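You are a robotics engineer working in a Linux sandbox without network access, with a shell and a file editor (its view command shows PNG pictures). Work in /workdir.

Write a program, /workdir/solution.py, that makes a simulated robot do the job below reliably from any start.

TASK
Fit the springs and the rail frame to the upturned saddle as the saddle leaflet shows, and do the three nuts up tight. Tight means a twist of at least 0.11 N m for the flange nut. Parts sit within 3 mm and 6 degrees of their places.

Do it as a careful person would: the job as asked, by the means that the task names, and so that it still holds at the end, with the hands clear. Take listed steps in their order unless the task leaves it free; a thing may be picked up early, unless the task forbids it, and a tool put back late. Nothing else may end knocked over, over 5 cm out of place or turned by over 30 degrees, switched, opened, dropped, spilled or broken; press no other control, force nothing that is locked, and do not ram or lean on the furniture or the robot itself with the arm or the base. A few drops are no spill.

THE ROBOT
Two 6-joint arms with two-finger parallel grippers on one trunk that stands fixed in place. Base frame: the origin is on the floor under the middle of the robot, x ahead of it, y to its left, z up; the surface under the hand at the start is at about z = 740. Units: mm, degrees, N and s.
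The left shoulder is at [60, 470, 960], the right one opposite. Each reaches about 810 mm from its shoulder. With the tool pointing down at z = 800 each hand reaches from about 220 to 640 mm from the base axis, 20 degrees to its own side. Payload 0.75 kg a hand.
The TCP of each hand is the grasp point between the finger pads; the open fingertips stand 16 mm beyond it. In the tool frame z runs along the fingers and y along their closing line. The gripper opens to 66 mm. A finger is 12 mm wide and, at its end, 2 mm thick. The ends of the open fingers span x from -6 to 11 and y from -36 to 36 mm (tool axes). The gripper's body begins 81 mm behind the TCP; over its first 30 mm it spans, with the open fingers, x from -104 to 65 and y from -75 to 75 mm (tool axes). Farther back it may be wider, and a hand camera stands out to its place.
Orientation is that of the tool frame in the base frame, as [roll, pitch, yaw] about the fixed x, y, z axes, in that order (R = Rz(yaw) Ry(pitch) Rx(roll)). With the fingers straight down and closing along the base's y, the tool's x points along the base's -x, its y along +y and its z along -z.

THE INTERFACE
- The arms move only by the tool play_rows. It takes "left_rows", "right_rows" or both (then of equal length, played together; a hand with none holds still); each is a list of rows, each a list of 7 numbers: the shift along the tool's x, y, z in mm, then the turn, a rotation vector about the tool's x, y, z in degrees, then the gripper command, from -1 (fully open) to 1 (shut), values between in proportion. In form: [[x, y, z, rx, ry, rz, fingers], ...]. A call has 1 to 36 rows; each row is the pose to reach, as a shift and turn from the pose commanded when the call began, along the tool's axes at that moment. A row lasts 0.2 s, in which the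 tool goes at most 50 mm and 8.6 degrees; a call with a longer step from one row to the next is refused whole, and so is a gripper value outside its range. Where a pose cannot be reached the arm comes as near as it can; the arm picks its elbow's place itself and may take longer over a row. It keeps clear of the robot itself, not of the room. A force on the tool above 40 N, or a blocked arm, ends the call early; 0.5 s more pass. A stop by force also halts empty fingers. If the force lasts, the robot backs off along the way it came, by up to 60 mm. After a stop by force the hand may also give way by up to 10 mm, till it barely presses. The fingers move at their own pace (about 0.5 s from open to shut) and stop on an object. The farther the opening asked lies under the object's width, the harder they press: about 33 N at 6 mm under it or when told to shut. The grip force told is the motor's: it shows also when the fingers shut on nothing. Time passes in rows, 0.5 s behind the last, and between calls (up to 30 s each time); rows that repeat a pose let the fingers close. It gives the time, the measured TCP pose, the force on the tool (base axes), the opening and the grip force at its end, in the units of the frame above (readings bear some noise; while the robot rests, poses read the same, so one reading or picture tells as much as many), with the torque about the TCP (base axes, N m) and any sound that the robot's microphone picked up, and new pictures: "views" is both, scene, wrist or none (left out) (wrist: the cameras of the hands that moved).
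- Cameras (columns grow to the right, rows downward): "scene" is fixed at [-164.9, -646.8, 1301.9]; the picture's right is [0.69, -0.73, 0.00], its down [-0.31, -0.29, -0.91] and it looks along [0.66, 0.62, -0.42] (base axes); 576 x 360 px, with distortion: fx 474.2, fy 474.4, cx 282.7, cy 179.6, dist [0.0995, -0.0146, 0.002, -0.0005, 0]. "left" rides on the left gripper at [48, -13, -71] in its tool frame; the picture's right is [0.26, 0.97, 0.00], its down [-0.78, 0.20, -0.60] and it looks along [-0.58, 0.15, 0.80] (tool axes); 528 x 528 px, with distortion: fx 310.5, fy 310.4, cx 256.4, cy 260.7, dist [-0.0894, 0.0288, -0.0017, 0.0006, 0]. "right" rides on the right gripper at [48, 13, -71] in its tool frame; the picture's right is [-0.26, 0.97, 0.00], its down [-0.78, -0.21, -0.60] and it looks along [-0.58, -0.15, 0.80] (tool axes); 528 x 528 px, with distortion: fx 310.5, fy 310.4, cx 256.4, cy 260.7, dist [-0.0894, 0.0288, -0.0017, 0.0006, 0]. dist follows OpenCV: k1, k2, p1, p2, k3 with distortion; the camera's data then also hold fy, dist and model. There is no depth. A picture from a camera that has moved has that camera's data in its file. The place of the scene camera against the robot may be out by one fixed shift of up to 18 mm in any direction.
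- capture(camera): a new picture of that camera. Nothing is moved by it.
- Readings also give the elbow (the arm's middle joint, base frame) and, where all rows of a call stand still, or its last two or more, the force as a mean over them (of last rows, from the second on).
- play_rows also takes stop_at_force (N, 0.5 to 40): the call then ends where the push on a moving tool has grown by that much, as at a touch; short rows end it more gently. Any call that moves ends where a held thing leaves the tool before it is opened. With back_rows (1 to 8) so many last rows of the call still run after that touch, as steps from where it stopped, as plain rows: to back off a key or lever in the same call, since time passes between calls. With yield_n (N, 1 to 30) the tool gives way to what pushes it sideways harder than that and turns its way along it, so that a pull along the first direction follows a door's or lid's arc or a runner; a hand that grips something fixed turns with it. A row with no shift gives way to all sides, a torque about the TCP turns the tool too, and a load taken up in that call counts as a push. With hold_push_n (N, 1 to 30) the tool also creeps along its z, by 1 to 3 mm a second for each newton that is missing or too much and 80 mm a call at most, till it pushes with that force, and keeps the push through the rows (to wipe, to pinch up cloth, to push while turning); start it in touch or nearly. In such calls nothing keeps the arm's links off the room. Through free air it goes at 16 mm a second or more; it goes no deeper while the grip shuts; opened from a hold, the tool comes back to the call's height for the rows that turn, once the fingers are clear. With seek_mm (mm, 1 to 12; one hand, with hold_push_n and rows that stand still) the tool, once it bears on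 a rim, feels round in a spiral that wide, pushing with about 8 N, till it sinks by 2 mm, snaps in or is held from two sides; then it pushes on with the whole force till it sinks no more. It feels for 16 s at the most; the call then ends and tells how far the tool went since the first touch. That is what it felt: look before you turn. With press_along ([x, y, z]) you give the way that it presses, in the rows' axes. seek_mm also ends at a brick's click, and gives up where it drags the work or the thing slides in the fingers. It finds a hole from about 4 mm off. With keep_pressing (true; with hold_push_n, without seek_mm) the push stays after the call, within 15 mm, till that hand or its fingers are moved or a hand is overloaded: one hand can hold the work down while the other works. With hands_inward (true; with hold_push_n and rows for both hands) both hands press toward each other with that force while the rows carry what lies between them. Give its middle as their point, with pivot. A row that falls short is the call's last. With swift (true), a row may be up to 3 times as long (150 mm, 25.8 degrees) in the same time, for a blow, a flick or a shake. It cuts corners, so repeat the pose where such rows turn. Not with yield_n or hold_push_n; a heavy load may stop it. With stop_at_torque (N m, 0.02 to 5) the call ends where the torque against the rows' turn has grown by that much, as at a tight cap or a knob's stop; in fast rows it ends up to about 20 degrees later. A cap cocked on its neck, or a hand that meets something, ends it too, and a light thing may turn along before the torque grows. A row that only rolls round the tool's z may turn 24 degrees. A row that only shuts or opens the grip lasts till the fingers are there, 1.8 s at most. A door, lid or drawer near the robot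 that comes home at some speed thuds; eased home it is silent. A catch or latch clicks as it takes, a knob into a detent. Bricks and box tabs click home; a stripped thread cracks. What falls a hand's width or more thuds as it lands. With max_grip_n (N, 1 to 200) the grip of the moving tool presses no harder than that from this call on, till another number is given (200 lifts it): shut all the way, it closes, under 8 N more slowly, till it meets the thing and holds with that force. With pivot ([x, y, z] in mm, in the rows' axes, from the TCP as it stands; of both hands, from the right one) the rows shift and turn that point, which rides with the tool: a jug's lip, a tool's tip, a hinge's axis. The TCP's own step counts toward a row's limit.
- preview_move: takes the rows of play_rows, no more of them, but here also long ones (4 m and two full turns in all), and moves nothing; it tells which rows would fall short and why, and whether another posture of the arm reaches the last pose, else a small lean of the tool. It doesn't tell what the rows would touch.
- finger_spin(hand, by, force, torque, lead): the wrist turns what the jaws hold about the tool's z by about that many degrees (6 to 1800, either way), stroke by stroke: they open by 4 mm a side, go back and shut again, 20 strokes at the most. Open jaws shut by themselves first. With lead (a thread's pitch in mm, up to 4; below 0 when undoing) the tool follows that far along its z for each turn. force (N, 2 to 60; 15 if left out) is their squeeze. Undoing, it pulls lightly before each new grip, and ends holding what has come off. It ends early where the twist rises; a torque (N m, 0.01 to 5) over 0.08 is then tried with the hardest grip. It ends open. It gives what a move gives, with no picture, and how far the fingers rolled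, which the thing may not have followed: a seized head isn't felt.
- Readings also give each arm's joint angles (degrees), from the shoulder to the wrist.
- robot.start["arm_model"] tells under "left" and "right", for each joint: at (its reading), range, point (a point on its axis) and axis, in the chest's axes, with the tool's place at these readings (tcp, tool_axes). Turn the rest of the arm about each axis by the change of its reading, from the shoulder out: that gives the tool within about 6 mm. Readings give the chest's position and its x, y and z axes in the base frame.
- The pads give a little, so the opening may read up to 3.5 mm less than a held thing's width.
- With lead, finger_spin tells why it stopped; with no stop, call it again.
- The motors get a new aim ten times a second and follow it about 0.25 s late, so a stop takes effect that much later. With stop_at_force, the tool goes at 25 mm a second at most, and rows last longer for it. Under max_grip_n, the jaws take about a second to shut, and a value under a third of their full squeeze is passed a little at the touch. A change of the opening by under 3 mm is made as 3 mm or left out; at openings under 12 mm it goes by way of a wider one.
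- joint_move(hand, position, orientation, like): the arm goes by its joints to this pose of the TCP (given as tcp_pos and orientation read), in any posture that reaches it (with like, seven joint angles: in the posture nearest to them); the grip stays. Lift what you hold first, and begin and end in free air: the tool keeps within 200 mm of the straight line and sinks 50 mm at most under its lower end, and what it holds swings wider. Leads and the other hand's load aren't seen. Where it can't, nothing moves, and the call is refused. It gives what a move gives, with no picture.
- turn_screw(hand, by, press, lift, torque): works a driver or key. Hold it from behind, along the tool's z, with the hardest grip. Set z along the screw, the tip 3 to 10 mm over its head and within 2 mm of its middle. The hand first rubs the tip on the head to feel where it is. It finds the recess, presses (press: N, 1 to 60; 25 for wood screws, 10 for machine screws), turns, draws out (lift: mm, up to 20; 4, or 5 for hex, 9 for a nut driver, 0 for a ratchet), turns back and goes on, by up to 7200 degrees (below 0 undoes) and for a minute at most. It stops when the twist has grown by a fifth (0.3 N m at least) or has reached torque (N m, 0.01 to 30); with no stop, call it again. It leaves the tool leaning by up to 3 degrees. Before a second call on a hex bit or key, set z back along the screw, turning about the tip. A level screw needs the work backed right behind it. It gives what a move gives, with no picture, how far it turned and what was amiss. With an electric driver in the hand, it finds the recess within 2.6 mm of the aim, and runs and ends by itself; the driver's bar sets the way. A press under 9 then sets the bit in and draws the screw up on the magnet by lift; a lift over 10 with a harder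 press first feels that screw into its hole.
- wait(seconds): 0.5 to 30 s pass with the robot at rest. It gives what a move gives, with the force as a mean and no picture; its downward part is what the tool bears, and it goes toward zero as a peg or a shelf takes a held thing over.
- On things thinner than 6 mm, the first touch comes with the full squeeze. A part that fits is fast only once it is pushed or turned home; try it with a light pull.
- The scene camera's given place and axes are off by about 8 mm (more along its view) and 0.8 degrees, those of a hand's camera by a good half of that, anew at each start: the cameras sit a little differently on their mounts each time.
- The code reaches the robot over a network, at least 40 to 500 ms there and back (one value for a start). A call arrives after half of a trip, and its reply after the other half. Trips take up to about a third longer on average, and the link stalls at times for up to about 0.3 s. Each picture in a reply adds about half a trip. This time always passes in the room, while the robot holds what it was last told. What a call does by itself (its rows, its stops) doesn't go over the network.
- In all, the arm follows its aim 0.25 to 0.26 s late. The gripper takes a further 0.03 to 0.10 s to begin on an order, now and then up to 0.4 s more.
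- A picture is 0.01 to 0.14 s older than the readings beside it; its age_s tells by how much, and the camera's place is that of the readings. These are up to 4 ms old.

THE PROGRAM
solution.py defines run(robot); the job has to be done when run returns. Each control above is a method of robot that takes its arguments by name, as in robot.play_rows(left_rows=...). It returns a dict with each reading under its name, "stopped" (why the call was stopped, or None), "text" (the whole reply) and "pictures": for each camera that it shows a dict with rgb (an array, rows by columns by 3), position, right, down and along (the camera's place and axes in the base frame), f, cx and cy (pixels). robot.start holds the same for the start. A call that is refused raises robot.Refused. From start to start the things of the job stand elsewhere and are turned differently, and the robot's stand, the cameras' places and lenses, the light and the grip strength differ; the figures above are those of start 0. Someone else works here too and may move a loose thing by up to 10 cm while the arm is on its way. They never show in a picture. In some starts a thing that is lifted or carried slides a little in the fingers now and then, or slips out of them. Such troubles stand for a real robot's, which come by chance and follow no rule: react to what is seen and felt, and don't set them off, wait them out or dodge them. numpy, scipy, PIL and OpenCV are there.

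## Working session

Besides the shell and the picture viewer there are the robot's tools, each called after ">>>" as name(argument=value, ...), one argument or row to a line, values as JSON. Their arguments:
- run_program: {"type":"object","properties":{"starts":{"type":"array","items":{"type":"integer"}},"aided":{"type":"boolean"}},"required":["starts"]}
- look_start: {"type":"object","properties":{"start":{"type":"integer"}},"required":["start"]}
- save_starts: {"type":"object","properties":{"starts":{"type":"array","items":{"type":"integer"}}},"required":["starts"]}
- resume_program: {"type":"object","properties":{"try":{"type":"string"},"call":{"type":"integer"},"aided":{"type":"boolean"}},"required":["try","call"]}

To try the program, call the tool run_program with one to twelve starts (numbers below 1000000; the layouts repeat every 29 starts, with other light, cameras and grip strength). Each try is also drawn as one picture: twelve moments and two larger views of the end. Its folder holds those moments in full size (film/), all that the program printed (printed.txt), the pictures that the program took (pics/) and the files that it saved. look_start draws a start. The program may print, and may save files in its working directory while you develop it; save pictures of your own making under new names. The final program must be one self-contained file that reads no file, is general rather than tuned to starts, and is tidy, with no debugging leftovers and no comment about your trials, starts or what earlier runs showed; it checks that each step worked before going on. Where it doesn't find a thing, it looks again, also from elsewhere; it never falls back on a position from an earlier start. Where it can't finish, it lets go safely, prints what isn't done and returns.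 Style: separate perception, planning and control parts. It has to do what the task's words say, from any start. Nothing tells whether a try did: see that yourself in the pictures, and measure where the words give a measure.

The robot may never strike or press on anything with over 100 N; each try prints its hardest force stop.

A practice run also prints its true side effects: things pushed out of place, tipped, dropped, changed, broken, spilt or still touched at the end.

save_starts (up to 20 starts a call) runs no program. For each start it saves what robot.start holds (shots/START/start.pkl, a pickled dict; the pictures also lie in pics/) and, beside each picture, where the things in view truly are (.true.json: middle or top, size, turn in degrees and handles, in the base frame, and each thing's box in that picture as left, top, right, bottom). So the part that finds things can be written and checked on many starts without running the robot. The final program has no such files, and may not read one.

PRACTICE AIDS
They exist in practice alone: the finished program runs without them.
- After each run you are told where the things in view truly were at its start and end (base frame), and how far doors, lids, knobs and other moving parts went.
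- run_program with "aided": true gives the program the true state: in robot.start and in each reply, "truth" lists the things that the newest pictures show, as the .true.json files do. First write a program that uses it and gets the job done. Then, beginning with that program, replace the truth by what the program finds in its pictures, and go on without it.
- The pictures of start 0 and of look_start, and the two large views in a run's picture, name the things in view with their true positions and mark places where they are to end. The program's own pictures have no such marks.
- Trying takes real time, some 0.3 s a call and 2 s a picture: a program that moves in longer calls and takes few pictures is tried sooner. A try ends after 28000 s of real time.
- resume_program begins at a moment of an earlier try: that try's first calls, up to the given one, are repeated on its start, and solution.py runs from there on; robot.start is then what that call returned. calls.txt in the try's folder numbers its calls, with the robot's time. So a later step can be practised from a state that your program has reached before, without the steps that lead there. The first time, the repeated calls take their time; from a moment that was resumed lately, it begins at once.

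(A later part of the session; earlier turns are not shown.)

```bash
        tolerances = np.geomspace(wide, 1.5, 7)
        ends = np.array([self._descend(guess, tolerances) for guess in guesses[np.argsort(-scores)[:8]]])
        self.steps = ends[np.argmax(self._match(ends, 2.0)[1].sum(1) - 0.5 * np.sum(ends ** 2, 1))]


def fit_body(body, pictures, others, spread):
    def sight(where):
        views = [clear_edges(picture, [body.at(where)], others) for picture in pictures]
        return [(edges, edges.slopes(where[:3, 3])) for edges in views]

    return Fit(sight, body.pose, spread)


def fit_camera(picture, landmarks, others, spread):
    def sight(where):
        picture.pose = where
        edges = clear_edges(picture, landmarks, others(where))
        return [(edges, -edges.slopes(picture.eye))]

    start = picture.pose
    fit = Fit(sight, start, spread)
    picture.pose = start
    return fit


E
sed -i 's/^import cv2$/from functools import cached_property\n\nimport cv2/' src/10_geometry.py
cat > src/50_kinematics.py <<'E'
# ======================================================================================
# The arm as a linkage, and how far it truly is from where its motors read
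# ======================================================================================


def spin(axis, angle):
    cos, sin = np.cos(np.radians(angle)), np.sin(np.radians(angle))
    a, b = (axis + 1) % 3, (axis + 2) % 3
    matrix = np.eye(3)
    matrix[a, a], matrix[a, b], matrix[b, a], matrix[b, b] = cos, -sin, sin, cos
    return matrix


def read_pose(reply, side):
    angles = Rotation.from_euler("xyz", reply[side + "_orientation"], degrees=True)
    return pose(reply[side + "_tcp_pos"], angles.as_matrix())


class Linkage:
    """Joints: waist, shoulder, elbow, forearm roll, wrist pitch and tool roll; all zero is stretched out."""

    AXES, LISTED = (2, 1, 1, 0, 1, 0), [0, 1, 3, 4, 5, 6]
    TOOL = np.array([[0, 0, 1], [0, 1, 0], [-1, 0, 0]], float)

    def __init__(self, start, side):
        model = start["arm_model"][side]
        chest = pose(start["chest position"], np.array(start["chest axes"], float).T)
        points, tcp = carry(chest, model["point"])[self.LISTED], carry(chest, model["tcp"])
        self.shoulder = points[1]
        upper, fore, hand = (length(a - b) for a, b in ((points[2], points[1]), (points[4], points[2]),
                                                        (tcp, points[4])))
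        self.links = (0.0, upper, fore, 0.0, hand, 0.0)
        joints = self.solve(read_pose(start, side))
        axes = np.array(model["axis"], float)[self.LISTED] @ chest[:3, :3].T
        signs = np.sign(np.sum(axes * self.chain(joints)[2], 1))
        travel = np.array(model["range"], float)[self.LISTED] - np.array(model["at"])[self.LISTED, None]
        self.low, self.high = np.sort(joints[:, None] + signs[:, None] * travel, 1).T

    def chain(self, joints):
        """The tool's pose, and a point and the direction of each joint's axis."""
        rotation, place, points, axes = np.eye(3), self.shoulder, [], []
        for axis, angle, link in zip(self.AXES, joints, self.links):
            points.append(place)
            axes.append(rotation[:, axis])
            rotation = rotation @ spin(axis, angle)
            place = place + link * rotation[:, 0]
        return pose(place, rotation @ self.TOOL), np.array(points), np.array(axes)

    def tool(self, joints):
        return self.chain(joints)[0]

    def solve(self, tool):
        """The joints for a pose; beyond reach the elbow is straight."""
        _, upper, fore, _, hand, _ = self.links
        wrist = tool[:3, 3] - hand * tool[:3, 2] - self.shoulder
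        elbow = np.arccos(np.clip((wrist @ wrist - upper ** 2 - fore ** 2) / (2 * upper * fore), -1, 1))
        lift = np.arctan2(wrist[2], length(wrist[:2])) + np.arctan2(fore * np.sin(elbow), upper + fore * np.cos(elbow))
        waist, shoulder, elbow = bearing(wrist), -np.degrees(lift), np.degrees(elbow)
        rest = (spin(2, waist) @ spin(1, shoulder + elbow)).T @ tool[:3, :3] @ self.TOOL.T
        return np.r_[waist, shoulder, elbow, np.degrees([np.arctan2(rest[1, 0], -rest[2, 0]),
                                                         np.arccos(np.clip(rest[0, 0], -1, 1)),
                                                         np.arctan2(rest[0, 1], rest[0, 2])])]


class ArmErrors:
    """A Kalman filter from motor readings to the camera's true pose on the board.

    Its states: each joint's fixed offset, each joint's wandering offset, a twist of the arm's base
    and a twist of the camera's mount.
    """

    OFFSET, WANDER, BASE, MOUNT = (slice(6 * k, 6 * k + 6) for k in range(4))
    OFFSET_SIGMA = np.array([1.5, 1.0, 1.0, 3.0, 2.5, 3.0])
    WANDER_SIGMA = np.array([0.12, 0.15, 0.2, 0.3, 0.3, 0.3])
    BASE_SIGMA = np.array([15.0, 15.0, 3.0, 0.1, 0.1, 2.0])
    MOUNT_SIGMA = np.array([3.0, 3.0, 3.0, 0.4, 0.4, 0.4])
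    PICTURE_SIGMA = np.array([0.05, 0.05, 0.05, 0.02, 0.02, 0.02])

    def __init__(self, linkage, mount, base):
        self.linkage, self.mount, self.base = linkage, mount, base
        self.offset, self.wander = np.zeros(6), np.zeros(6)
        self.covariance = np.diag(np.r_[self.OFFSET_SIGMA, self.WANDER_SIGMA, self.BASE_SIGMA, self.MOUNT_SIGMA] ** 2)

    def camera(self, joints):
        return self.base @ self.linkage.tool(joints + self.offset + self.wander) @ self.mount

    def joints_for(self, camera):
        return self.linkage.solve(inverse(self.base) @ camera @ inverse(self.mount)) - self.offset - self.wander

    def moved(self, change):
        """A move makes the wandering offsets less sure; what they were is kept for the short run."""
        way = length(change[:3]) + 0.3 * length(change[3:])
        kept = np.exp(-way / 60 - 0.05 * np.minimum(np.abs(change) / 0.3, 1))
        self.wander = self.wander * kept
        fade = np.ones(24)
        fade[self.WANDER] = kept
        self.covariance *= np.outer(fade, fade)
        self.covariance[self.WANDER, self.WANDER] += np.diag((1 - kept ** 2) * self.WANDER_SIGMA ** 2)

    def doubt_base(self, shift, angle):
        self.covariance[self.BASE, self.BASE] += np.diag([shift, shift, 0, 0, 0, angle]) ** 2

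    def _slopes(self, joints):
        tool, points, axes = self.linkage.chain(joints + self.offset + self.wander)
        tool, points, axes = self.base @ tool, carry(self.base, points), axes @ self.base[:3, :3].T
        eye = carry(tool, self.mount[:3, 3])
        by_joint = np.c_[np.radians(np.cross(axes, eye - points)), axes].T
        by_base = np.eye(6)
        by_base[:3, 3:] = np.radians(np.cross(np.eye(3), eye)).T
        return np.c_[by_joint, by_joint, by_base, np.kron(np.eye(2), tool[:3, :3])]

    def spread(self, joints):
        slopes = self._slopes(joints)
        return np.linalg.cholesky(slopes @ self.covariance @ slopes.T + np.diag(self.PICTURE_SIGMA ** 2))

    def learn(self, joints, fit):
        prior = fit.spread @ fit.spread.T
        gain = self.covariance @ self._slopes(joints).T @ np.linalg.inv(prior)
        step = gain @ fit.spread @ fit.steps
        self.covariance = self.covariance - gain @ (prior - fit.covariance) @ gain.T
        self.offset, self.wander = self.offset + step[self.OFFSET], self.wander + step[self.WANDER]
        self.base = nudged(np.eye(4), step[self.BASE]) @ self.base
        self.mount = nudged(self.mount, step[self.MOUNT])
        rest = twist_between(self.camera(joints), fit.pose)
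        self.wander = self.wander + np.linalg.lstsq(self._slopes(joints)[:, self.WANDER] * np.r_[1, 1, 1, 3, 3, 3][:, None],
                                                    rest * np.r_[1, 1, 1, 3, 3, 3], rcond=0.02)[0]


E
cat > tmp/v.py <<'E'
import sys; sys.path.insert(0,'/workdir/dev')
import load; load.load(globals(),'50')
import pickle
np.set_printoptions(precision=2,suppress=True,linewidth=200)
V=pickle.load(open('/workdir/tmp/V11.pkl','rb')); st=pickle.load(open('shots/11/start.pkl','rb'))
K={s:Linkage(st,s) for s in ('left','right')}
print(K['left'].low,K['left'].high,K['right'].low,K['right'].high,K['left'].links)
prev=None
for i,r in enumerate(V):
    s=r['side']; q=K[s].solve(read_pose(r,s)); c=K[s].solve(pose(r['cp'],r['cR']))
    assert np.abs(K[s].tool(q)-read_pose(r,s)).max()<1e-6
    f=lambda v,n=1:' '.join(f'{x:{6 if n else 4}.{n}f}' for x in v)
    print(i,f(q,0),'|',f(c-q,2),'|',f(q-prev,0) if prev is not None else '', r[s+'_force'],r[s+'_torque']); prev=q
E
python tmp/v.py; cat runs/005_start0/printed.txt | cut -c1-200 | head -120
```

```text
[-174.99 -182.75   -9.3  -174.96 -105.03 -175.03] [175.01  -8.75 166.7  175.04 125.97 174.97] [-175.01 -182.78   -9.19 -175.01 -105.04 -174.92] [174.99  -8.78 166.81 174.99 125.96 175.08] (0.0, 305.81226267107087, 299.9140710270193, 0.0, 199.82502345802433, 0.0)
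0  -39  -61   79    0   72  -39 |   0.37   0.03   0.16  -0.03  -0.47   0.28 |  [-2.1, 1.9, 1.3] [0.12, 0.24, 0.01]
1  -39  -61   79    0   71  -39 |   0.33  -0.00   0.19  -0.05   0.04   0.24 |    0    0   -0    0   -1    0 [1.5, -1.9, 2.4] [0.06, 0.19, 0.05]
2  -39  -60   79    0   71  -39 |   0.33  -0.07   0.27  -0.07  -0.12   0.25 |   -0    0   -0    0    0   -0 [0.7, -0.6, 1.1] [-0.06, 0.01, 0.03]
3  -39  -60   79    0   71  -39 |   0.32  -0.07   0.25  -0.07  -0.10   0.24 |    0   -0    0   -0   -0    0 [0.3, -1.1, 0.2] [-0.02, 0.03, 0.02]
4  -39  -61   79    0   71  -39 |   0.31  -0.06   0.22  -0.07  -0.08   0.23 |    0   -0    0   -0   -0    0 [0.2, -0.8, 0.4] [-0.06, 0.02, 0.04]
5  -39  -61   79    0   71  -39 |   0.31  -0.04   0.17  -0.07  -0.05   0.23 |    0   -0    0    0   -0    0 [0.9, -0.4, 0.9] [-0.06, 0.02, 0.02]
6  -48  -49   47    0   92  -47 |   0.25   0.39  -0.77  -0.21   0.30   0.05 |   -9   12  -32    0   21   -9 [-10.5, 11.7, -4.6] [-0.17, -0.09, 0.02]
7  -48  -48   46    0   93   -2 |   0.15  -0.19   0.22  -0.08  -0.43   0.05 |    0    1   -1   -0    1   45 [-10.8, 11.3, -4.3] [-0.1, -0.2, 0.02]
8  -47  -48   46    0   92   43 |   0.04  -0.20   0.26  -0.14  -0.07  -0.06 |    0    0   -0    0   -0   45 [4.7, -6.6, 5.1] [0.23, 0.09, 0.03]
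9  -38  -61   77    0   75   52 |  -0.19  -1.04   0.30  -0.02  -0.04  -0.18 |    9  -12   31   -0  -17    9 [9.4, -7.6, -0.3] [0.2, 0.14, -0.03]
10  -39  -55   67    1   88    6 |   0.12   0.22  -0.18  -0.22  -0.11  -0.07 |   -1    5   -9    1   13  -46 [-9.0, 6.9, -3.3] [-0.09, -0.21, -0.05]
11  -36  -55   69   -6   85  -34 |   0.04  -1.13   0.41   0.14  -0.17  -0.54 |    3    0    2   -7   -3  -40 [11.8, -7.6, 0.3] [0.16, 0.09, -0.04]
12  -34  -59   75  -10   77  -76 |   0.19  -1.09   0.47  -0.23  -0.40  -0.26 |    2   -4    7   -4   -8  -42 [11.6, -8.3, 0.8] [0.15, 0.14, -0.07]
13  -38  -61   77    0   75 -128 |  -0.02  -0.77  -0.01  -0.09   0.08  -0.09 |   -4   -1    2   10   -3  -52 [0.4, -0.9, -2.6] [-0.2, -0.12, -0.01]
14  -48  -45   62    0   74   -3 |   0.03  -0.03   0.25  -0.31  -0.33  -0.08 |  -10   16  -15    0   -1  125 [-5.8, 6.1, -0.2] [-0.02, -0.16, -0.04]
15  -48  -45   62   -0   74  -48 |   0.01  -0.10   0.36   0.01  -0.40  -0.39 |    0    0   -0   -0    0  -45 [0.8, -0.3, 1.7] [0.21, 0.08, -0.01]
16  -48  -45   62    0   74  -93 |   0.01  -0.11   0.34  -0.09  -0.43  -0.06 |    0    0    0    0    0  -45 [-0.7, 1.9, 0.4] [0.17, 0.06, -0.02]
17  -48  -45   62    0   73   42 |   0.00  -0.09   0.25  -0.15  -0.17   0.15 |    0   -0    0    0   -0  135 [0.1, 0.5, 1.5] [0.23, 0.07, -0.03]
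18  -48  -45   62    0   73   86 |   0.00  -0.09   0.24  -0.31  -0.17   0.49 |    0    0    0    0   -0   45 [-2.4, 2.8, 1.6] [-0.05, 0.09, 0.05]
19  -39  -33   40   -1   73    6 |   0.06  -0.02   0.23   0.09  -0.52  -0.16 |    9   12  -22   -1   -0  -80 [-14.9, 11.8, -0.9] [-0.16, -0.13, -0.03]
20  -37  -28   31   -8   81   54 |   0.10  -0.43   0.91  -0.10  -0.86   0.28 |    2    5   -9   -7    8   48 [-16.4, 12.4, -2.5] [-0.06, -0.26, 0.03]
21  -43  -33   42   11   71  -45 |  -0.10  -0.26   0.42   0.11  -0.49  -0.16 |   -6   -5   11   19  -11  -99 [-2.9, 3.9, 0.8] [0.09, 0.19, 0.03]
22  -43  -52   81   -1   32    2 |   0.15  -1.30   0.68  -0.70  -0.56   0.80 |   -1  -19   39  -12  -39   48 [9.8, -10.0, -3.7] [0.2, 0.11, -0.02]
23  -49  -44   64   -1   41    1 |   0.15   0.27  -0.37  -0.29  -0.40   0.35 |   -6    8  -18    0    9   -1 [-8.8, 8.3, 1.6] [0.15, 0.06, -0.02]
24  -52  -36   50   -2   41    4 |   0.07   0.04  -0.17  -0.32  -0.35   0.22 |   -3    9  -13   -1   -0    2 [-10.4, 13.2, -0.2] [-0.13, -0.22, 0.03]
25  -27  -54   88  -43   49   89 |  -0.08  -1.26   0.01   0.36   0.46  -0.53 |   25  -19   37  -41    8   86 [12.0, -5.1, -3.8] [0.07, -0.2, 0.09]
26  -40  -51   91    0   50  -10 |  -0.02   0.44   0.46  -0.00  -0.29  -0.02 |  -13    4    3   43    1  -99 [1.8, -1.6, 3.3] [0.09, 0.17, 0.04]
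27  -42  -59  111   21   14  -32 |  -0.06   0.24   0.58   1.44  -0.38  -1.34 |   -2   -8   20   21  -36  -22 [1.5, -1.1, 4.5] [0.14, 0.15, 0.1]
28  -22  -60  108   -0   42  -21 |   0.14   0.24   0.60   0.34  -0.33  -0.31 |   20   -2   -3  -21   28   10 [2.0, -1.2, 4.4] [0.14, 0.18, -0.12]
29  -32  -66  131  111   19 -139 |   0.07   0.60   0.36   0.71   0.08  -0.26 |  -10   -6   23  111  -23 -117 [2.3, -1.1, 2.9] [-0.1, 0.13, 0.03]
30  -11  -56  103  -30   32   74 |   0.00   0.42   0.48   0.73  -0.56  -0.66 |   21   10  -28 -141   13  213 [2.2, 0.5, 2.8] [0.01, 0.18, -0.16]
31  -20  -35   61   -0   64  -20 |   0.10   0.49   0.30   0.37  -0.25   0.03 |   -9   21  -43   30   32  -93 [3.4, 0.4, 2.6] [0.03, 0.2, 0.0]
32  -18  -45   82   -8   33   18 |   0.15   0.08   0.92   0.28  -0.65  -0.02 |    2   -9   21   -8  -31   37 [1.8, -1.0, 3.9] [0.1, 0.23, -0.06]
33  -21  -45   68   -0   66  -20 |  -0.18   0.35   0.23   0.46   0.01  -0.37 |   -2   -0  -14    7   33  -38 [2.6, 0.4, 3.3] [0.14, 0.18, -0.05]
34  -27  -52   81   -0   60  -26 |   0.00  -0.15   1.40   0.36  -0.76  -0.17 |   -6   -7   12    0   -5   -6 [0.6, -0.7, 3.8] [0.06, 0.24, 0.05]
35  -29  -61   87   -0   65  -29 |  -0.04  -1.36   0.92   0.38  -0.40  -0.41 |   -2   -9    6   -0    4   -2 [10.0, -5.6, -1.3] [-0.01, 0.21, 0.01]
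36  -29  -61   88   -0   64   31 |  -0.03  -0.92   0.32   0.29  -0.14   0.24 |   -0   -0    1    0   -0   59 [7.7, -4.5, -2.0] [0.12, 0.15, -0.01]
37  -17  -48   76    5   48  -21 |   0.02   0.31   0.43   0.53  -0.39  -0.20 |   12   13  -12    6  -17  -51 [1.1, -0.8, 4.0] [-0.02, 0.19, 0.03]
38  -32  -38   59    1   49   -2 |   0.04   0.37   0.37   0.41  -0.23  -0.34 |  -15   10  -17   -5    1   18 [2.3, -2.0, 4.4] [0.13, 0.17, -0.02]
39   37  -58   75    1   73   36 |   0.35   0.60  -0.32  -0.71  -0.02   0.55 |   69  -20   16    0   24   38 [-8.9, -7.4, -1.9] [0.18, -0.11, -0.02]
40   37  -58   75    1   73   36 |   0.33   0.61  -0.29  -0.65   0.02   0.52 |    0   -0   -0   -0   -0    0 [-7.5, -6.2, -0.7] [0.18, -0.06, -0.07]
41   37  -58   75    1   73   36 |   0.31   0.54  -0.18  -0.57  -0.08   0.48 |    0    0   -0   -0    0    0 [-6.9, -5.4, 0.0] [0.04, 0.11, 0.01]
42   37  -58   75    1   73   36 |   0.32   0.54  -0.13  -0.57  -0.14   0.48 |   -0   -0   -0   -0    0   -0 [-5.6, -3.7, 0.6] [-0.01, 0.15, 0.0]
43   37  -58   75    1   73   37 |   0.30   0.55  -0.15  -0.50  -0.05   0.35 |    0   -0    0   -0   -0    0 [-5.2, -3.8, 1.2] [0.01, 0.17, -0.02]
44   37  -58   75    1   73   37 |   0.31   0.52  -0.10  -0.50  -0.06   0.36 |   -0    0   -0    0    0   -0 [-5.7, -2.9, -0.4] [0.01, 0.15, -0.03]
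45   47  -49   47    0   91   47 |  -0.06   0.63  -0.86  -0.20   0.60   0.04 |   11    9  -28   -0   19   11 [-10.3, -11.6, -5.9] [0.23, -0.07, -0.02]
46   47  -49   46    0   92    3 |  -0.07   0.18  -0.01  -0.19   0.14  -0.18 |    0    0   -1   -0    0  -45 [-3.8, -4.4, -0.8] [0.05, -0.15, -0.02]
47   47  -49   46    0   92  -43 |  -0.02   0.19   0.01  -0.20   0.02   0.17 |   -0   -0   -0    0    0  -45 [1.7, 1.9, 2.7] [-0.23, 0.07, -0.01]
48   37  -58   72    0   76  -53 |   0.20  -0.75   0.18  -0.41  -0.13   0.30 |  -11   -9   26    0  -16  -11 [12.6, 8.0, 0.8] [-0.2, 0.09, 0.0]
49   37  -52   63   -1   89   -8 |  -0.03   0.65  -0.62  -0.29   0.24   0.27 |    1    6  -10   -1   13   46 [-10.0, -8.7, -2.4] [0.02, -0.23, 0.04]
50   34  -52   64    6   87   33 |  -0.03  -0.86   0.41  -0.35  -0.16   0.33 |   -3    0    1    7   -2   41 [6.8, 4.9, -0.5] [0.07, -0.02, -0.06]
51   33  -56   71   10   79   75 |  -0.20  -1.01   0.38  -0.03  -0.14   0.31 |   -2   -4    7    4   -9   42 [11.7, 7.8, 0.2] [-0.22, 0.09, 0.05]
52   37  -58   72    1   76  126 |   0.25  -0.78   0.05  -0.60   0.29   0.49 |    4   -2    2   -9   -3   51 [5.3, 5.1, -1.4] [0.11, 0.02, -0.03]
53   44  -34   41    0   83   -0 |   0.07   0.16   0.23  -0.10  -0.29  -0.42 |    8   24  -31   -0    7 -127 [-13.3, -12.6, -1.7] [0.22, -0.09, -0.08]
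54   44  -34   41    0   83   44 |   0.07  -0.05   0.46  -0.14  -0.41   0.28 |    0    0   -0    0    0   44 [-9.5, -7.8, -1.1] [0.07, -0.21, 0.03]
55   44  -34   41    0   83   89 |   0.09  -0.18   0.76  -0.30  -0.69   0.53 |   -0    0   -0    0    0   45 [-12.7, -13.1, -1.3] [0.06, -0.21, 0.04]
56   44  -33   41    0   83  -46 |   0.06  -0.30   0.46  -0.14  -0.44  -0.22 |    0    0    0   -0   -0 -134 [1.7, 0.6, 0.9] [-0.06, 0.22, -0.03]
57   44  -33   41    0   83  -91 |   0.07  -0.37   0.63  -0.20  -0.66   0.20 |   -0    0   -0    0    0  -45 [-9.9, -9.9, -1.0] [0.05, -0.25, 0.0]
58   44  -49   75    1   41   -2 |   0.14  -1.16   0.53  -0.52  -0.38   0.52 |   -0  -16   34    1  -42   89 [9.4, 10.3, -2.7] [-0.06, 0.19, -0.02]
59   50  -42   59    0   43   -1 |   0.02   0.23  -0.11  -0.31  -0.33   0.41 |    6    7  -15   -1    2    1 [-9.2, -11.3, -0.9] [0.19, -0.04, -0.02]
60   53  -34   48    2   42   -3 |  -0.06   0.65  -0.92   0.20  -0.12  -0.02 |    3    8  -12    1   -0   -2 [-7.7, -9.0, 0.8] [-0.22, 0.08, 0.02]
61   31  -53   83    0   60   31 |   0.13   0.42   0.62  -0.49  -0.20   0.28 |  -22  -18   35   -1   17   34 [2.4, 0.2, 3.4] [-0.18, 0.12, 0.05]
62   31  -53   83    1   59  -29 |   0.13   0.66  -0.16  -0.56   0.38   0.21 |    0   -0    1    0   -1  -60 [2.4, 0.7, 2.8] [-0.08, 0.23, -0.02]
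63   31  -53   83    1   59  -89 |   0.11   0.62   0.16  -0.56  -0.08   0.19 |    0    0   -0    0    0  -60 [1.8, 1.5, 3.9] [-0.07, 0.19, 0.01]
64   31  -53   82    1   59   90 |   0.13   0.26   0.65  -0.80  -0.10   0.83 |   -0    0   -0    0    0  179 [1.3, 1.5, 3.7] [-0.21, 0.16, 0.06]
65   31  -53   83    1   59  151 |   0.12   0.44   0.34  -0.71  -0.10   0.47 |    0   -0    0   -0   -0   60 [1.4, 0.8, 4.2] [-0.08, 0.2, 0.0]
left t=1.4 cmd [420. 120. 920.] err [-1.7  2.6  0.9] rot [ 0.3  0.2 -0.2] F [-7.8, 6.9, -0.3] T [0.25, 0.11, -0.04] op 66.1 gf 0.2 stop None
     qc [44.2  31.87 70.36  0.04 77.81 44.14] qm-qc [-0.05 -0.42  0.55 -0.08  0.23 -0.23] chk 0.09
    wait qc [44.2  31.87 70.36  0.04 77.81 44.14] qm-qc [-0.05 -0.3   0.36 -0.08  0.15 -0.14] chk 0.06
    wait qc [44.2  31.87 70.36  0.04 77.81 44.14] qm-qc [-0.05 -0.24  0.31 -0.08  0.14 -0.13] chk 0.07
    wait qc [44.2  31.87 70.36  0.04 77.81 44.14] qm-qc [-0.05 -0.19  0.2  -0.08  0.2  -0.13] chk 0.05
left t=7.0 cmd [420. 120. 922.] err [ 0.3  0.4 -0.1] rot [-0.  -0.1 -0.1] F [-8.7, 8.7, -1.7] T [-0.16, -0.21, -0.01] op 66.1 gf 0.0 stop None
     qc [44.2  31.78 70.13  0.04 78.13 44.14] qm-qc [-0.03 -0.06  0.13 -0.07 -0.14 -0.11] chk 0.05
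left t=7.7 cmd [420. 120. 924.] err [-0.4  1.  -1.8] rot [ 0.2  0.1 -0.1] F [-8.1, 6.8, -2.1] T [-0.13, -0.26, -0.02] op 66.1 gf 0.1 stop None
     qc [44.2  31.69 69.89  0.04 78.46 44.14] qm-qc [-0.02  0.03  0.31 -0.08 -0.12 -0.11] chk 0.14
left t=8.5 cmd [420. 120. 926.] err [-0.1  0.6 -2.4] rot [ 0.2  0.1 -0.1] F [-6.7, 7.9, -3.0] T [-0.15, -0.23, -0.03] op 66.1 gf 0.0 stop None
     qc [44.2  31.6  69.65  0.04 78.79 44.14] qm-qc [-0.01  0.16  0.2  -0.08 -0.15 -0.1 ] chk 0.06
left t=9.3 cmd [420. 120. 928.] err [ 0.5  0.6 -1.9] rot [ 0.2  0.1 -0.1] F [-6.3, 6.3, -2.1] T [-0.16, -0.24, -0.02] op 66.1 gf 0.1 stop None
     qc [44.2  31.52 69.4   0.04 79.12 44.14] qm-qc [-0.06  0.23 -0.02 -0.08  0.   -0.14] chk 0.12
left t=10.1 cmd [420. 120. 930.] err [ 0.1  0.9 -3.6] rot [ 0.3  0.2 -0.1] F [-3.4, 4.4, -2.4] T [-0.11, -0.22, -0.06] op 66.1 gf 0.1 stop None
     qc [44.2  31.43 69.15  0.04 79.45 44.14] qm-qc [-0.05  0.3   0.2  -0.08 -0.14 -0.14] chk 0.11
left t=10.9 cmd [420. 120. 932.] err [-0.8  1.4 -5.7] rot [ 0.5  0.4 -0.1] F [-4.1, 4.1, -3.7] T [-0.14, -0.21, -0.06] op 66.1 gf 0.0 stop None
     qc [44.2  31.35 68.9   0.04 79.78 44.14] qm-qc [-0.02  0.38  0.47 -0.08 -0.21 -0.11] chk 0.07
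left t=11.7 cmd [420. 120. 934.] err [-0.8  1.5 -5.9] rot [ 0.5  0.4 -0.1] F [-4.0, 4.1, -3.3] T [-0.17, -0.25, 0.0] op 66.1 gf 0.0 stop None
     qc [44.2  31.28 68.64  0.04 80.11 44.14] qm-qc [-0.03  0.37  0.53 -0.08 -0.26 -0.11] chk 0.07
left t=12.5 cmd [420. 120. 936.] err [-0.6  1.4 -6.5] rot [ 0.5  0.5 -0.1] F [-3.4, 3.3, -4.1] T [-0.15, -0.24, 0.0] op 66.1 gf 0.0 stop None
     qc [44.2  31.2  68.38  0.04 80.45 44.14] qm-qc [-0.06  0.48  0.44 -0.01 -0.22 -0.16] chk 0.08
left t=13.3 cmd [420. 120. 934.] err [-0.6  1.4 -4.3] rot [ 0.5  0.5 -0.1] F [-1.1, 1.1, -1.2] T [0.16, 0.12, -0.03] op 66.1 gf 0.1 stop None
     qc [44.2  31.28 68.64  0.04 80.11 44.14] qm-qc [-0.06  0.4   0.15 -0.01  0.15 -0.16] chk 0.07
left t=14.1 cmd [420. 120. 932.] err [-0.1  0.7 -2.5] rot [ 0.4  0.3 -0.1] F [1.8, -1.7, 0.2] T [0.26, 0.16, -0.08] op 66.1 gf 0.1 stop None
     qc [44.2  31.35 68.9   0.04 79.78 44.14] qm-qc [-0.02  0.35 -0.12 -0.08  0.26 -0.1 ] chk 0.04
left t=14.9 cmd [420. 120. 930.] err [ 0.7 -0.1 -0.6] rot [ 0.1  0.1 -0.1] F [4.5, -4.7, 2.6] T [0.2, 0.14, -0.02] op 66.1 gf 0.0 stop None
     qc [44.2  31.43 69.15  0.04 79.45 44.14] qm-qc [-0.05  0.26 -0.32 -0.    0.21 -0.15] chk 0.05
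left t=15.7 cmd [420. 120. 928.] err [ 0.8 -0.2  0.6] rot [ 0.  -0.  -0.1] F [4.2, -4.0, 3.0] T [0.22, 0.16, -0.04] op 66.1 gf 0.1 stop None
     qc [44.2  31.52 69.4   0.04 79.12 44.14] qm-qc [-0.05  0.13 -0.34 -0.    0.21 -0.15] chk 0.06
left t=16.4 cmd [420. 120. 926.] err [ 0.9 -0.2  0.5] rot [-0.  -0.1 -0.1] F [2.8, -2.4, 2.0] T [0.19, 0.17, -0.03] op 66.1 gf 0.0 stop None
     qc [44.2  31.6  69.65  0.04 78.79 44.14] qm-qc [-0.03  0.09 -0.26 -0.07  0.09 -0.11] chk 0.04
left t=17.2 cmd [420. 120. 924.] err [ 1.1 -0.4  1.9] rot [-0.1 -0.2 -0.1] F [2.4, -0.9, 3.1] T [0.21, 0.16, 0.02] op 66.1 gf 0.0 stop None
     qc [44.2  31.69 69.89  0.04 78.46 44.14] qm-qc [-0.03 -0.01 -0.35 -0.07  0.15 -0.11] chk 0.04
left t=18.0 cmd [420. 120. 922.] err [ 1.3 -0.7  3.5] rot [-0.2 -0.3 -0.1] F [2.2, -2.4, 4.2] T [0.17, 0.16, -0.05] op 66.1 gf 0.0 stop None
     qc [44.2  31.78 70.13  0.04 78.13 44.14] qm-qc [-0.02 -0.11 -0.49 -0.07  0.25 -0.11] chk 0.04
left t=18.8 cmd [420. 120. 920.] err [ 0.9 -0.3  3.6] rot [-0.1 -0.2 -0.1] F [0.1, -0.2, 2.1] T [0.21, 0.16, 0.0] op 66.1 gf 0.1 stop None
     qc [44.2  31.87 70.36  0.04 77.81 44.14] qm-qc [-0.02 -0.14 -0.46 -0.07  0.39 -0.11] chk 0.1
left t=19.6 cmd [420. 120. 918.] err [ 1.6 -0.7  4.9] rot [-0.3 -0.4 -0.1] F [1.1, -1.1, 4.2] T [0.19, 0.14, -0.04] op 66.1 gf 0.1 stop None
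     qc [44.2  31.96 70.59  0.04 77.48 44.14] qm-qc [-0.04 -0.25 -0.54 -0.06  0.29 -0.13] chk 0.05
left t=20.5 cmd [420. 120. 916.] err [ 1.3 -0.4  5.3] rot [-0.3 -0.3 -0.1] F [1.4, -0.4, 3.6] T [0.19, 0.15, -0.03] op 66.1 gf 0.0 stop None
     qc [44.2  32.06 70.82  0.04 77.16 44.14] qm-qc [-0.07 -0.31 -0.51  0.01  0.39 -0.18] chk 0.08
left t=21.3 cmd [421.5 120.  916. ] err [-0.4 -0.4  3. ] rot [-0.1 -0.1 -0.1] F [-6.1, 4.6, 0.0] T [0.05, -0.02, -0.03] op 66.1 gf 0.0 stop None
     qc [44.08 32.29 70.43  0.04 77.32 44.02] qm-qc [ 0.06 -0.25 -0.16  0.    0.27 -0.04] chk 0.04
left t=22.1 cmd [423. 120. 916.] err [-1.8 -0.1  1.6] rot [-0.   0.  -0.1] F [-8.9, 7.9, -1.8] T [0.01, -0.1, -0.03] op 66.1 gf 0.0 stop None
     qc [43.96 32.52 70.03  0.04 77.49 43.9 ] qm-qc [ 0.15 -0.34  0.27  0.    0.07  0.05] chk 0.06
left t=22.9 cmd [424.5 120.  916. ] err [-1.3 -0.1  1.4] rot [-0.1 -0.1 -0.1] F [-8.8, 8.1, -1.2] T [-0.1, -0.2, 0.01] op 66.1 gf 0.1 stop None
     qc [43.84 32.75 69.63  0.04 77.66 43.79] qm-qc [ 0.11 -0.36  0.34  0.   -0.13  0.01] chk 0.05
left t=23.7 cmd [426. 120. 916.] err [-0.6  0.   0.8] rot [-0.1 -0.1 -0.1] F [-9.0, 7.9, -1.9] T [-0.15, -0.21, -0.03] op 66.1 gf 0.1 stop None
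     qc [43.72 32.98 69.23  0.04 77.83 43.67] qm-qc [ 0.05 -0.24  0.25  0.   -0.16 -0.06] chk 0.09
left t=24.5 cmd [427.5 120.  916. ] err [-1.  -1.1  1.5] rot [-0.1 -0.1 -0.1] F [-9.3, 9.2, -2.0] T [-0.18, -0.2, -0.02] op 66.1 gf 0.1 stop None
     qc [43.61 33.22 68.82  0.04 78.   43.55] qm-qc [ 0.17 -0.17 -0.    0.    0.03  0.07] chk 0.08
left t=25.3 cmd [429. 120. 916.] err [-1.2 -0.2  0.3] rot [-0.  -0.1 -0.1] F [-10.0, 8.7, -1.4] T [-0.09, -0.13, 0.01] op 66.1 gf 0.0 stop None
     qc [43.49 33.45 68.41  0.04 78.17 43.44] qm-qc [ 0.14 -0.23  0.34 -0.07 -0.18  0.05] chk 0.05
left t=26.1 cmd [427.5 120.  916. ] err [ 0.4 -0.2  0.2] rot [-0.  -0.1 -0.1] F [-4.6, 3.5, 0.8] T [-0.02, -0.1, -0.04] op 66.1 gf 0.0 stop None
     qc [43.61 33.22 68.82  0.04 78.   43.55] qm-qc [ 0.01  0.03 -0.09 -0.07 -0.01 -0.07] chk 0.05
left t=26.9 cmd [426. 120. 916.] err [ 1.9 -0.3  0.1] rot [-0.  -0.1 -0.1] F [2.1, -1.6, 2.3] T [0.13, 0.05, -0.01] op 66.1 gf 0.0 stop None
     qc [43.72 32.98 69.23  0.04 77.83 43.67] qm-qc [-0.1   0.28 -0.51 -0.07  0.15 -0.18] chk 0.04
left t=27.7 cmd [424.5 120.  916. ] err [ 2.6  0.5 -1.2] rot [ 0.1  0.1 -0.1] F [4.5, -5.3, 1.8] T [0.08, 0.08, -0.03] op 66.1 gf 0.0 stop None
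     qc [43.84 32.75 69.63  0.04 77.66 43.79] qm-qc [-0.24  0.49 -0.62 -0.    0.27 -0.34] chk 0.08
left t=28.4 cmd [423. 120. 916.] err [ 2.8  1.7 -3.3] rot [ 0.4  0.3 -0. ] F [6.7, -6.7, 1.0] T [0.17, 0.18, 0.0] op 66.1 gf 0.1 stop None
     qc [43.96 32.52 70.03  0.04 77.49 43.9 ] qm-qc [-0.33  0.71 -0.58 -0.08  0.36 -0.31] chk 0.07
left t=29.2 cmd [421.5 120.  916. ] err [ 1.9  0.4 -4.9] rot [ 0.5  0.4 -0. ] F [8.9, -7.0, 0.3] T [0.2, 0.17, 0.01] op 66.1 gf 0.0 stop None
     qc [44.08 32.29 70.43  0.04 77.32 44.02] qm-qc [-0.15  0.94 -0.67 -0.08  0.36 -0.13] chk 0.09
left t=30.0 cmd [420. 120. 916.] err [ 3.   0.9 -6.3] rot [ 0.5  0.5 -0. ] F [9.0, -7.7, 0.7] T [0.19, 0.13, -0.05] op 66.1 gf 0.1 stop None
     qc [44.2  32.06 70.82  0.04 77.16 44.14] qm-qc [-0.31  1.16 -0.76 -0.01  0.31 -0.3 ] chk 0.05
left t=30.8 cmd [418.5 120.  916. ] err [ 2.1  1.7 -9.9] rot [ 0.8  0.8 -0. ] F [11.5, -10.5, -0.9] T [0.2, 0.19, 0.0] op 66.1 gf 0.1 stop None
     qc [44.31 31.83 71.21  0.04 77.   44.26] qm-qc [-0.3   1.4  -0.47 -0.02  0.2  -0.3 ] chk 0.06
left t=31.6 cmd [417. 120. 916.] err [ 1.9  1.7 -8.8] rot [ 0.8  0.8 -0. ] F [10.9, -10.7, -0.9] T [0.23, 0.14, -0.04] op 66.1 gf 0.0 stop None
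     qc [44.43 31.61 71.59  0.04 76.84 44.38] qm-qc [-0.28  1.31 -0.53 -0.02  0.34 -0.29] chk 0.13
left t=32.4 cmd [417.  121.5 916. ] err [ 0.8  0.9 -8.9] rot [ 0.8  0.8 -0. ] F [11.9, -11.3, -0.6] T [0.19, 0.14, -0.02] op 66.1 gf 0.0 stop None
     qc [44.31 31.39 71.97  0.04 76.68 44.26] qm-qc [-0.13  1.27 -0.43 -0.02  0.29 -0.13] chk 0.07
left t=33.2 cmd [417. 123. 916.] err [ 0.2  0.2 -9.6] rot [ 0.8  0.8 -0. ] F [10.8, -11.2, -1.0] T [0.2, 0.15, 0.0] op 66.1 gf 0.0 stop None
     qc [44.19 31.17 72.34  0.04 76.53 44.14] qm-qc [-0.03  1.32 -0.37 -0.02  0.18 -0.03] chk 0.13
left t=34.0 cmd [417.  124.5 916. ] err [ 0.4 -1.  -9.5] rot [ 0.8  0.8 -0.1] F [9.7, -10.0, -1.8] T [0.17, 0.12, 0.04] op 66.1 gf 0.1 stop None
     qc [44.06 30.95 72.71  0.04 76.37 44.01] qm-qc [ 0.06  1.52 -0.73 -0.02  0.34 -0.04] chk 0.11
left t=34.8 cmd [417. 126. 916.] err [-0.9 -0.9 -8.8] rot [ 0.8  0.8 -0.1] F [10.3, -10.3, -0.7] T [0.13, 0.15, 0.01] op 66.1 gf 0.1 stop None
     qc [43.94 30.73 73.08  0.04 76.22 43.89] qm-qc [ 0.16  1.27 -0.44 -0.02  0.3   0.05] chk 0.06
left t=35.6 cmd [417.  127.5 916. ] err [-0.5 -0.5 -8.7] rot [ 0.8  0.8 -0. ] F [10.1, -11.1, -0.5] T [0.2, 0.19, 0.02] op 66.1 gf 0.0 stop None
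     qc [43.81 30.52 73.44  0.04 76.07 43.76] qm-qc [ 0.09  1.27 -0.44 -0.02  0.31  0.09] chk 0.05
left t=36.4 cmd [417. 129. 916.] err [ 0.  -1.  -9.2] rot [ 0.8  0.8 -0. ] F [11.4, -10.0, -1.8] T [0.15, 0.15, -0.02] op 66.1 gf 0.1 stop None
     qc [43.69 30.31 73.81  0.04 75.92 43.64] qm-qc [ 0.09  1.44 -0.64 -0.02  0.33  0.09] chk 0.13
left t=37.2 cmd [417.  127.5 916. ] err [ 0.   0.6 -8.8] rot [ 0.8  0.8 -0. ] F [11.2, -10.1, -1.0] T [0.17, 0.12, 0.01] op 66.1 gf 0.0 stop None
     qc [43.81 30.52 73.44  0.04 76.07 43.76] qm-qc [-0.04  1.19 -0.29 -0.03  0.23 -0.04] chk 0.12
left t=38.0 cmd [417. 126. 916.] err [-0.1  2.1 -8.7] rot [ 0.8  0.8 -0. ] F [7.2, -5.9, -0.5] T [0.12, 0.09, -0.02] op 66.1 gf 0.1 stop None
     qc [43.94 30.73 73.08  0.04 76.22 43.89] qm-qc [-0.16  0.96  0.09 -0.02  0.09 -0.16] chk 0.13
left t=38.8 cmd [417.  124.5 916. ] err [ 0.5  3.1 -8.1] rot [ 0.7  0.7 -0. ] F [-2.2, 3.6, -3.5] T [-0.14, -0.16, -0.04] op 66.1 gf 0.0 stop None
     qc [44.06 30.95 72.71  0.04 76.37 44.01] qm-qc [-0.29  0.77  0.29 -0.02 -0.07 -0.29] chk 0.11
left t=39.6 cmd [417. 123. 916.] err [ 0.2  2.7 -6. ] rot [ 0.5  0.5 -0. ] F [-2.6, 3.4, -4.1] T [-0.18, -0.18, -0.03] op 66.1 gf 0.0 stop None
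     qc [44.19 31.17 72.34  0.04 76.53 44.14] qm-qc [-0.23  0.46  0.4  -0.01 -0.15 -0.23] chk 0.12
left t=40.4 cmd [417.  121.5 916. ] err [ 0.4  2.3 -3.4] rot [ 0.3  0.3 -0. ] F [-4.5, 5.3, -3.0] T [-0.16, -0.19, -0.05] op 66.1 gf 0.0 stop None
     qc [44.31 31.39 71.97  0.04 76.68 44.26] qm-qc [-0.22  0.21  0.32 -0.01 -0.1  -0.22] chk 0.11
left t=41.2 cmd [417. 120. 916.] err [ 1.   1.4 -0.4] rot [ 0.1  0.1 -0. ] F [-5.9, 6.9, -2.1] T [-0.14, -0.21, 0.0] op 66.1 gf 0.1 stop None
     qc [44.43 31.61 71.59  0.04 76.84 44.38] qm-qc [-0.19  0.07 -0.04 -0.    0.11 -0.19] chk 0.05
left t=42.0 cmd [417.  118.5 916. ] err [1.1 1.2 1.4] rot [-0.1 -0.1 -0. ] F [-8.7, 9.7, -1.6] T [-0.19, -0.17, -0.07] op 66.1 gf 0.1 stop None
     qc [44.56 31.83 71.22  0.04 76.99 44.5 ] qm-qc [-0.19 -0.18  0.04  0.    0.   -0.19] chk 0.06
left t=42.8 cmd [417. 117. 916.] err [1.2 2.6 1.6] rot [-0.1 -0.1 -0. ] F [-8.3, 7.6, -2.0] T [-0.15, -0.21, 0.0] op 66.1 gf 0.1 stop None
     qc [44.68 32.05 70.83  0.04 77.15 44.63] qm-qc [-0.31 -0.39  0.35  0.   -0.1  -0.31] chk 0.05
left t=43.6 cmd [420. 120. 950.] err [-1.1 -1.3 -8.8] rot [ 0.5  0.5 -0.1] F [-2.3, 3.0, -4.0] T [-0.15, -0.19, 0.01] op 66.1 gf 0.1 stop None
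left t=44.4 cmd [420. 120. 920.] err [-0.4 -1.2  2.3] rot [-0.2 -0.2 -0.1] F [1.9, -2.1, 3.3] T [0.17, 0.14, 0.01] op 66.1 gf 0.1 stop None
    from (0, 0, 30) 40 qc [44.2  31.87 70.36  0.04 77.81 44.14] qm-qc [ 0.13 -0.2  -0.11  0.    0.03  0.03] chk 0.05
left t=45.1 cmd [420. 120. 950.] err [ -1.    0.  -11.5] rot [ 0.7  0.7 -0.1] F [-1.1, 1.1, -3.7] T [-0.14, -0.15, 0.02] op 66.1 gf 0.1 stop None
left t=47.7 cmd [420. 120. 920.] err [-0.4 -0.5  2.2] rot [-0.1 -0.1 -0.1] F [2.8, -2.1, 3.2] T [0.18, 0.15, 0.02] op 66.1 gf 0.1 stop None
    from (0, 0, 30) 3 qc [44.2  31.87 70.36  0.04 77.81 44.14] qm-qc [ 0.07 -0.19 -0.1   0.    0.15 -0.03] chk 0.06
left t=48.5 cmd [420. 120. 890.] err [-0.5 -0.2  5.6] rot [-0.3 -0.4 -0.1] F [1.0, -0.3, 2.8] T [0.17, 0.12, -0.04] op 66.1 gf 0.1 stop None
left t=49.3 cmd [420. 120. 920.] err [ -3.2   2.5 -13.4] rot [ 1.   1.  -0.1] F [1.0, -1.7, -5.0] T [-0.16, -0.14, -0.03] op 66.1 gf 0.1 stop None
    from (0, 0, -30) 40 qc [44.2  31.87 70.36  0.04 77.81 44.14] qm-qc [ 0.06  0.86  1.17 -0.02 -0.61 -0.05] chk 0.1
left t=50.1 cmd [420. 120. 890.] err [-1.5  0.8  3. ] rot [-0.2 -0.2 -0.1] F [1.9, -2.0, 3.2] T [0.16, 0.16, -0.02] op 66.1 gf 0.0 stop None
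left t=52.7 cmd [420. 120. 920.] err [ -1.9   1.1 -10.3] rot [ 0.7  0.8 -0.1] F [-0.5, 0.5, -4.7] T [-0.15, -0.17, 0.01] op 66.1 gf 0.0 stop None
    from (0, 0, -30) 3 qc [44.2  31.87 70.36  0.04 77.81 44.14] qm-qc [ 0.04  0.84  0.59  0.06 -0.36 -0.08] chk 0.09
left t=53.5 cmd [450. 120. 920.] err [-1.3  1.8  0.1] rot [-0.1 -0.1  0.2] F [-9.7, 9.2, -1.4] T [-0.14, -0.16, 0.03] op 66.1 gf 0.2 stop None
left t=54.3 cmd [420. 120. 920.] err [-1.5 -1.4 -8.8] rot [ 0.8  0.8 -0.3] F [11.0, -10.7, 0.2] T [0.2, 0.13, 0.0] op 66.1 gf 0.0 stop None
    from (30, 0, 0) 40 qc [44.2  31.87 70.36  0.04 77.81 44.14] qm-qc [ 0.24  1.24 -0.41 -0.02  0.3  -0.06] chk 0.11
left t=55.1 cmd [450. 120. 920.] err [-2.7  0.5  1.6] rot [-0.1 -0.1  0.2] F [-9.3, 9.7, -1.1] T [-0.13, -0.16, 0.0] op 66.1 gf 0.1 stop None
left t=57.7 cmd [420. 120. 920.] err [  1.9   1.9 -10.2] rot [ 0.8  0.9 -0. ] F [11.9, -10.8, -0.4] T [0.19, 0.19, 0.0] op 66.1 gf 0.1 stop None
    from (30, 0, 0) 3 qc [44.2  31.87 70.36  0.04 77.81 44.14] qm-qc [-0.33  1.4  -0.4   0.05  0.21 -0.34] chk 0.08
left t=58.5 cmd [390. 120. 920.] err [ 0.4  0.  -7.5] rot [ 0.7  0.6 -0.3] F [10.0, -9.3, -1.2] T [0.19, 0.14, 0.01] op 66.1 gf 0.0 stop None
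left t=59.3 cmd [420. 120. 920.] err [0.2 1.5 0.4] rot [-0.1 -0.1  0.2] F [-7.7, 8.1, -1.3] T [-0.2, -0.12, 0.03] op 66.1 gf 0.1 stop None
    from (-30, 0, 0) 40 qc [44.2  31.87 70.36  0.04 77.81 44.14] qm-qc [-0.14 -0.32  0.46  0.   -0.29  0.06] chk 0.05
left t=60.1 cmd [390. 120. 920.] err [ 0.3 -1.8 -7.9] rot [ 0.7  0.7 -0.3] F [9.6, -9.9, -0.7] T [0.13, 0.12, -0.02] op 66.1 gf 0.1 stop None
left t=62.6 cmd [420. 120. 920.] err [-1.1 -0.8  1.8] rot [-0.1 -0.1 -0.1] F [-9.1, 8.4, -0.9] T [-0.18, -0.19, 0.01] op 66.1 gf 0.1 stop None
```

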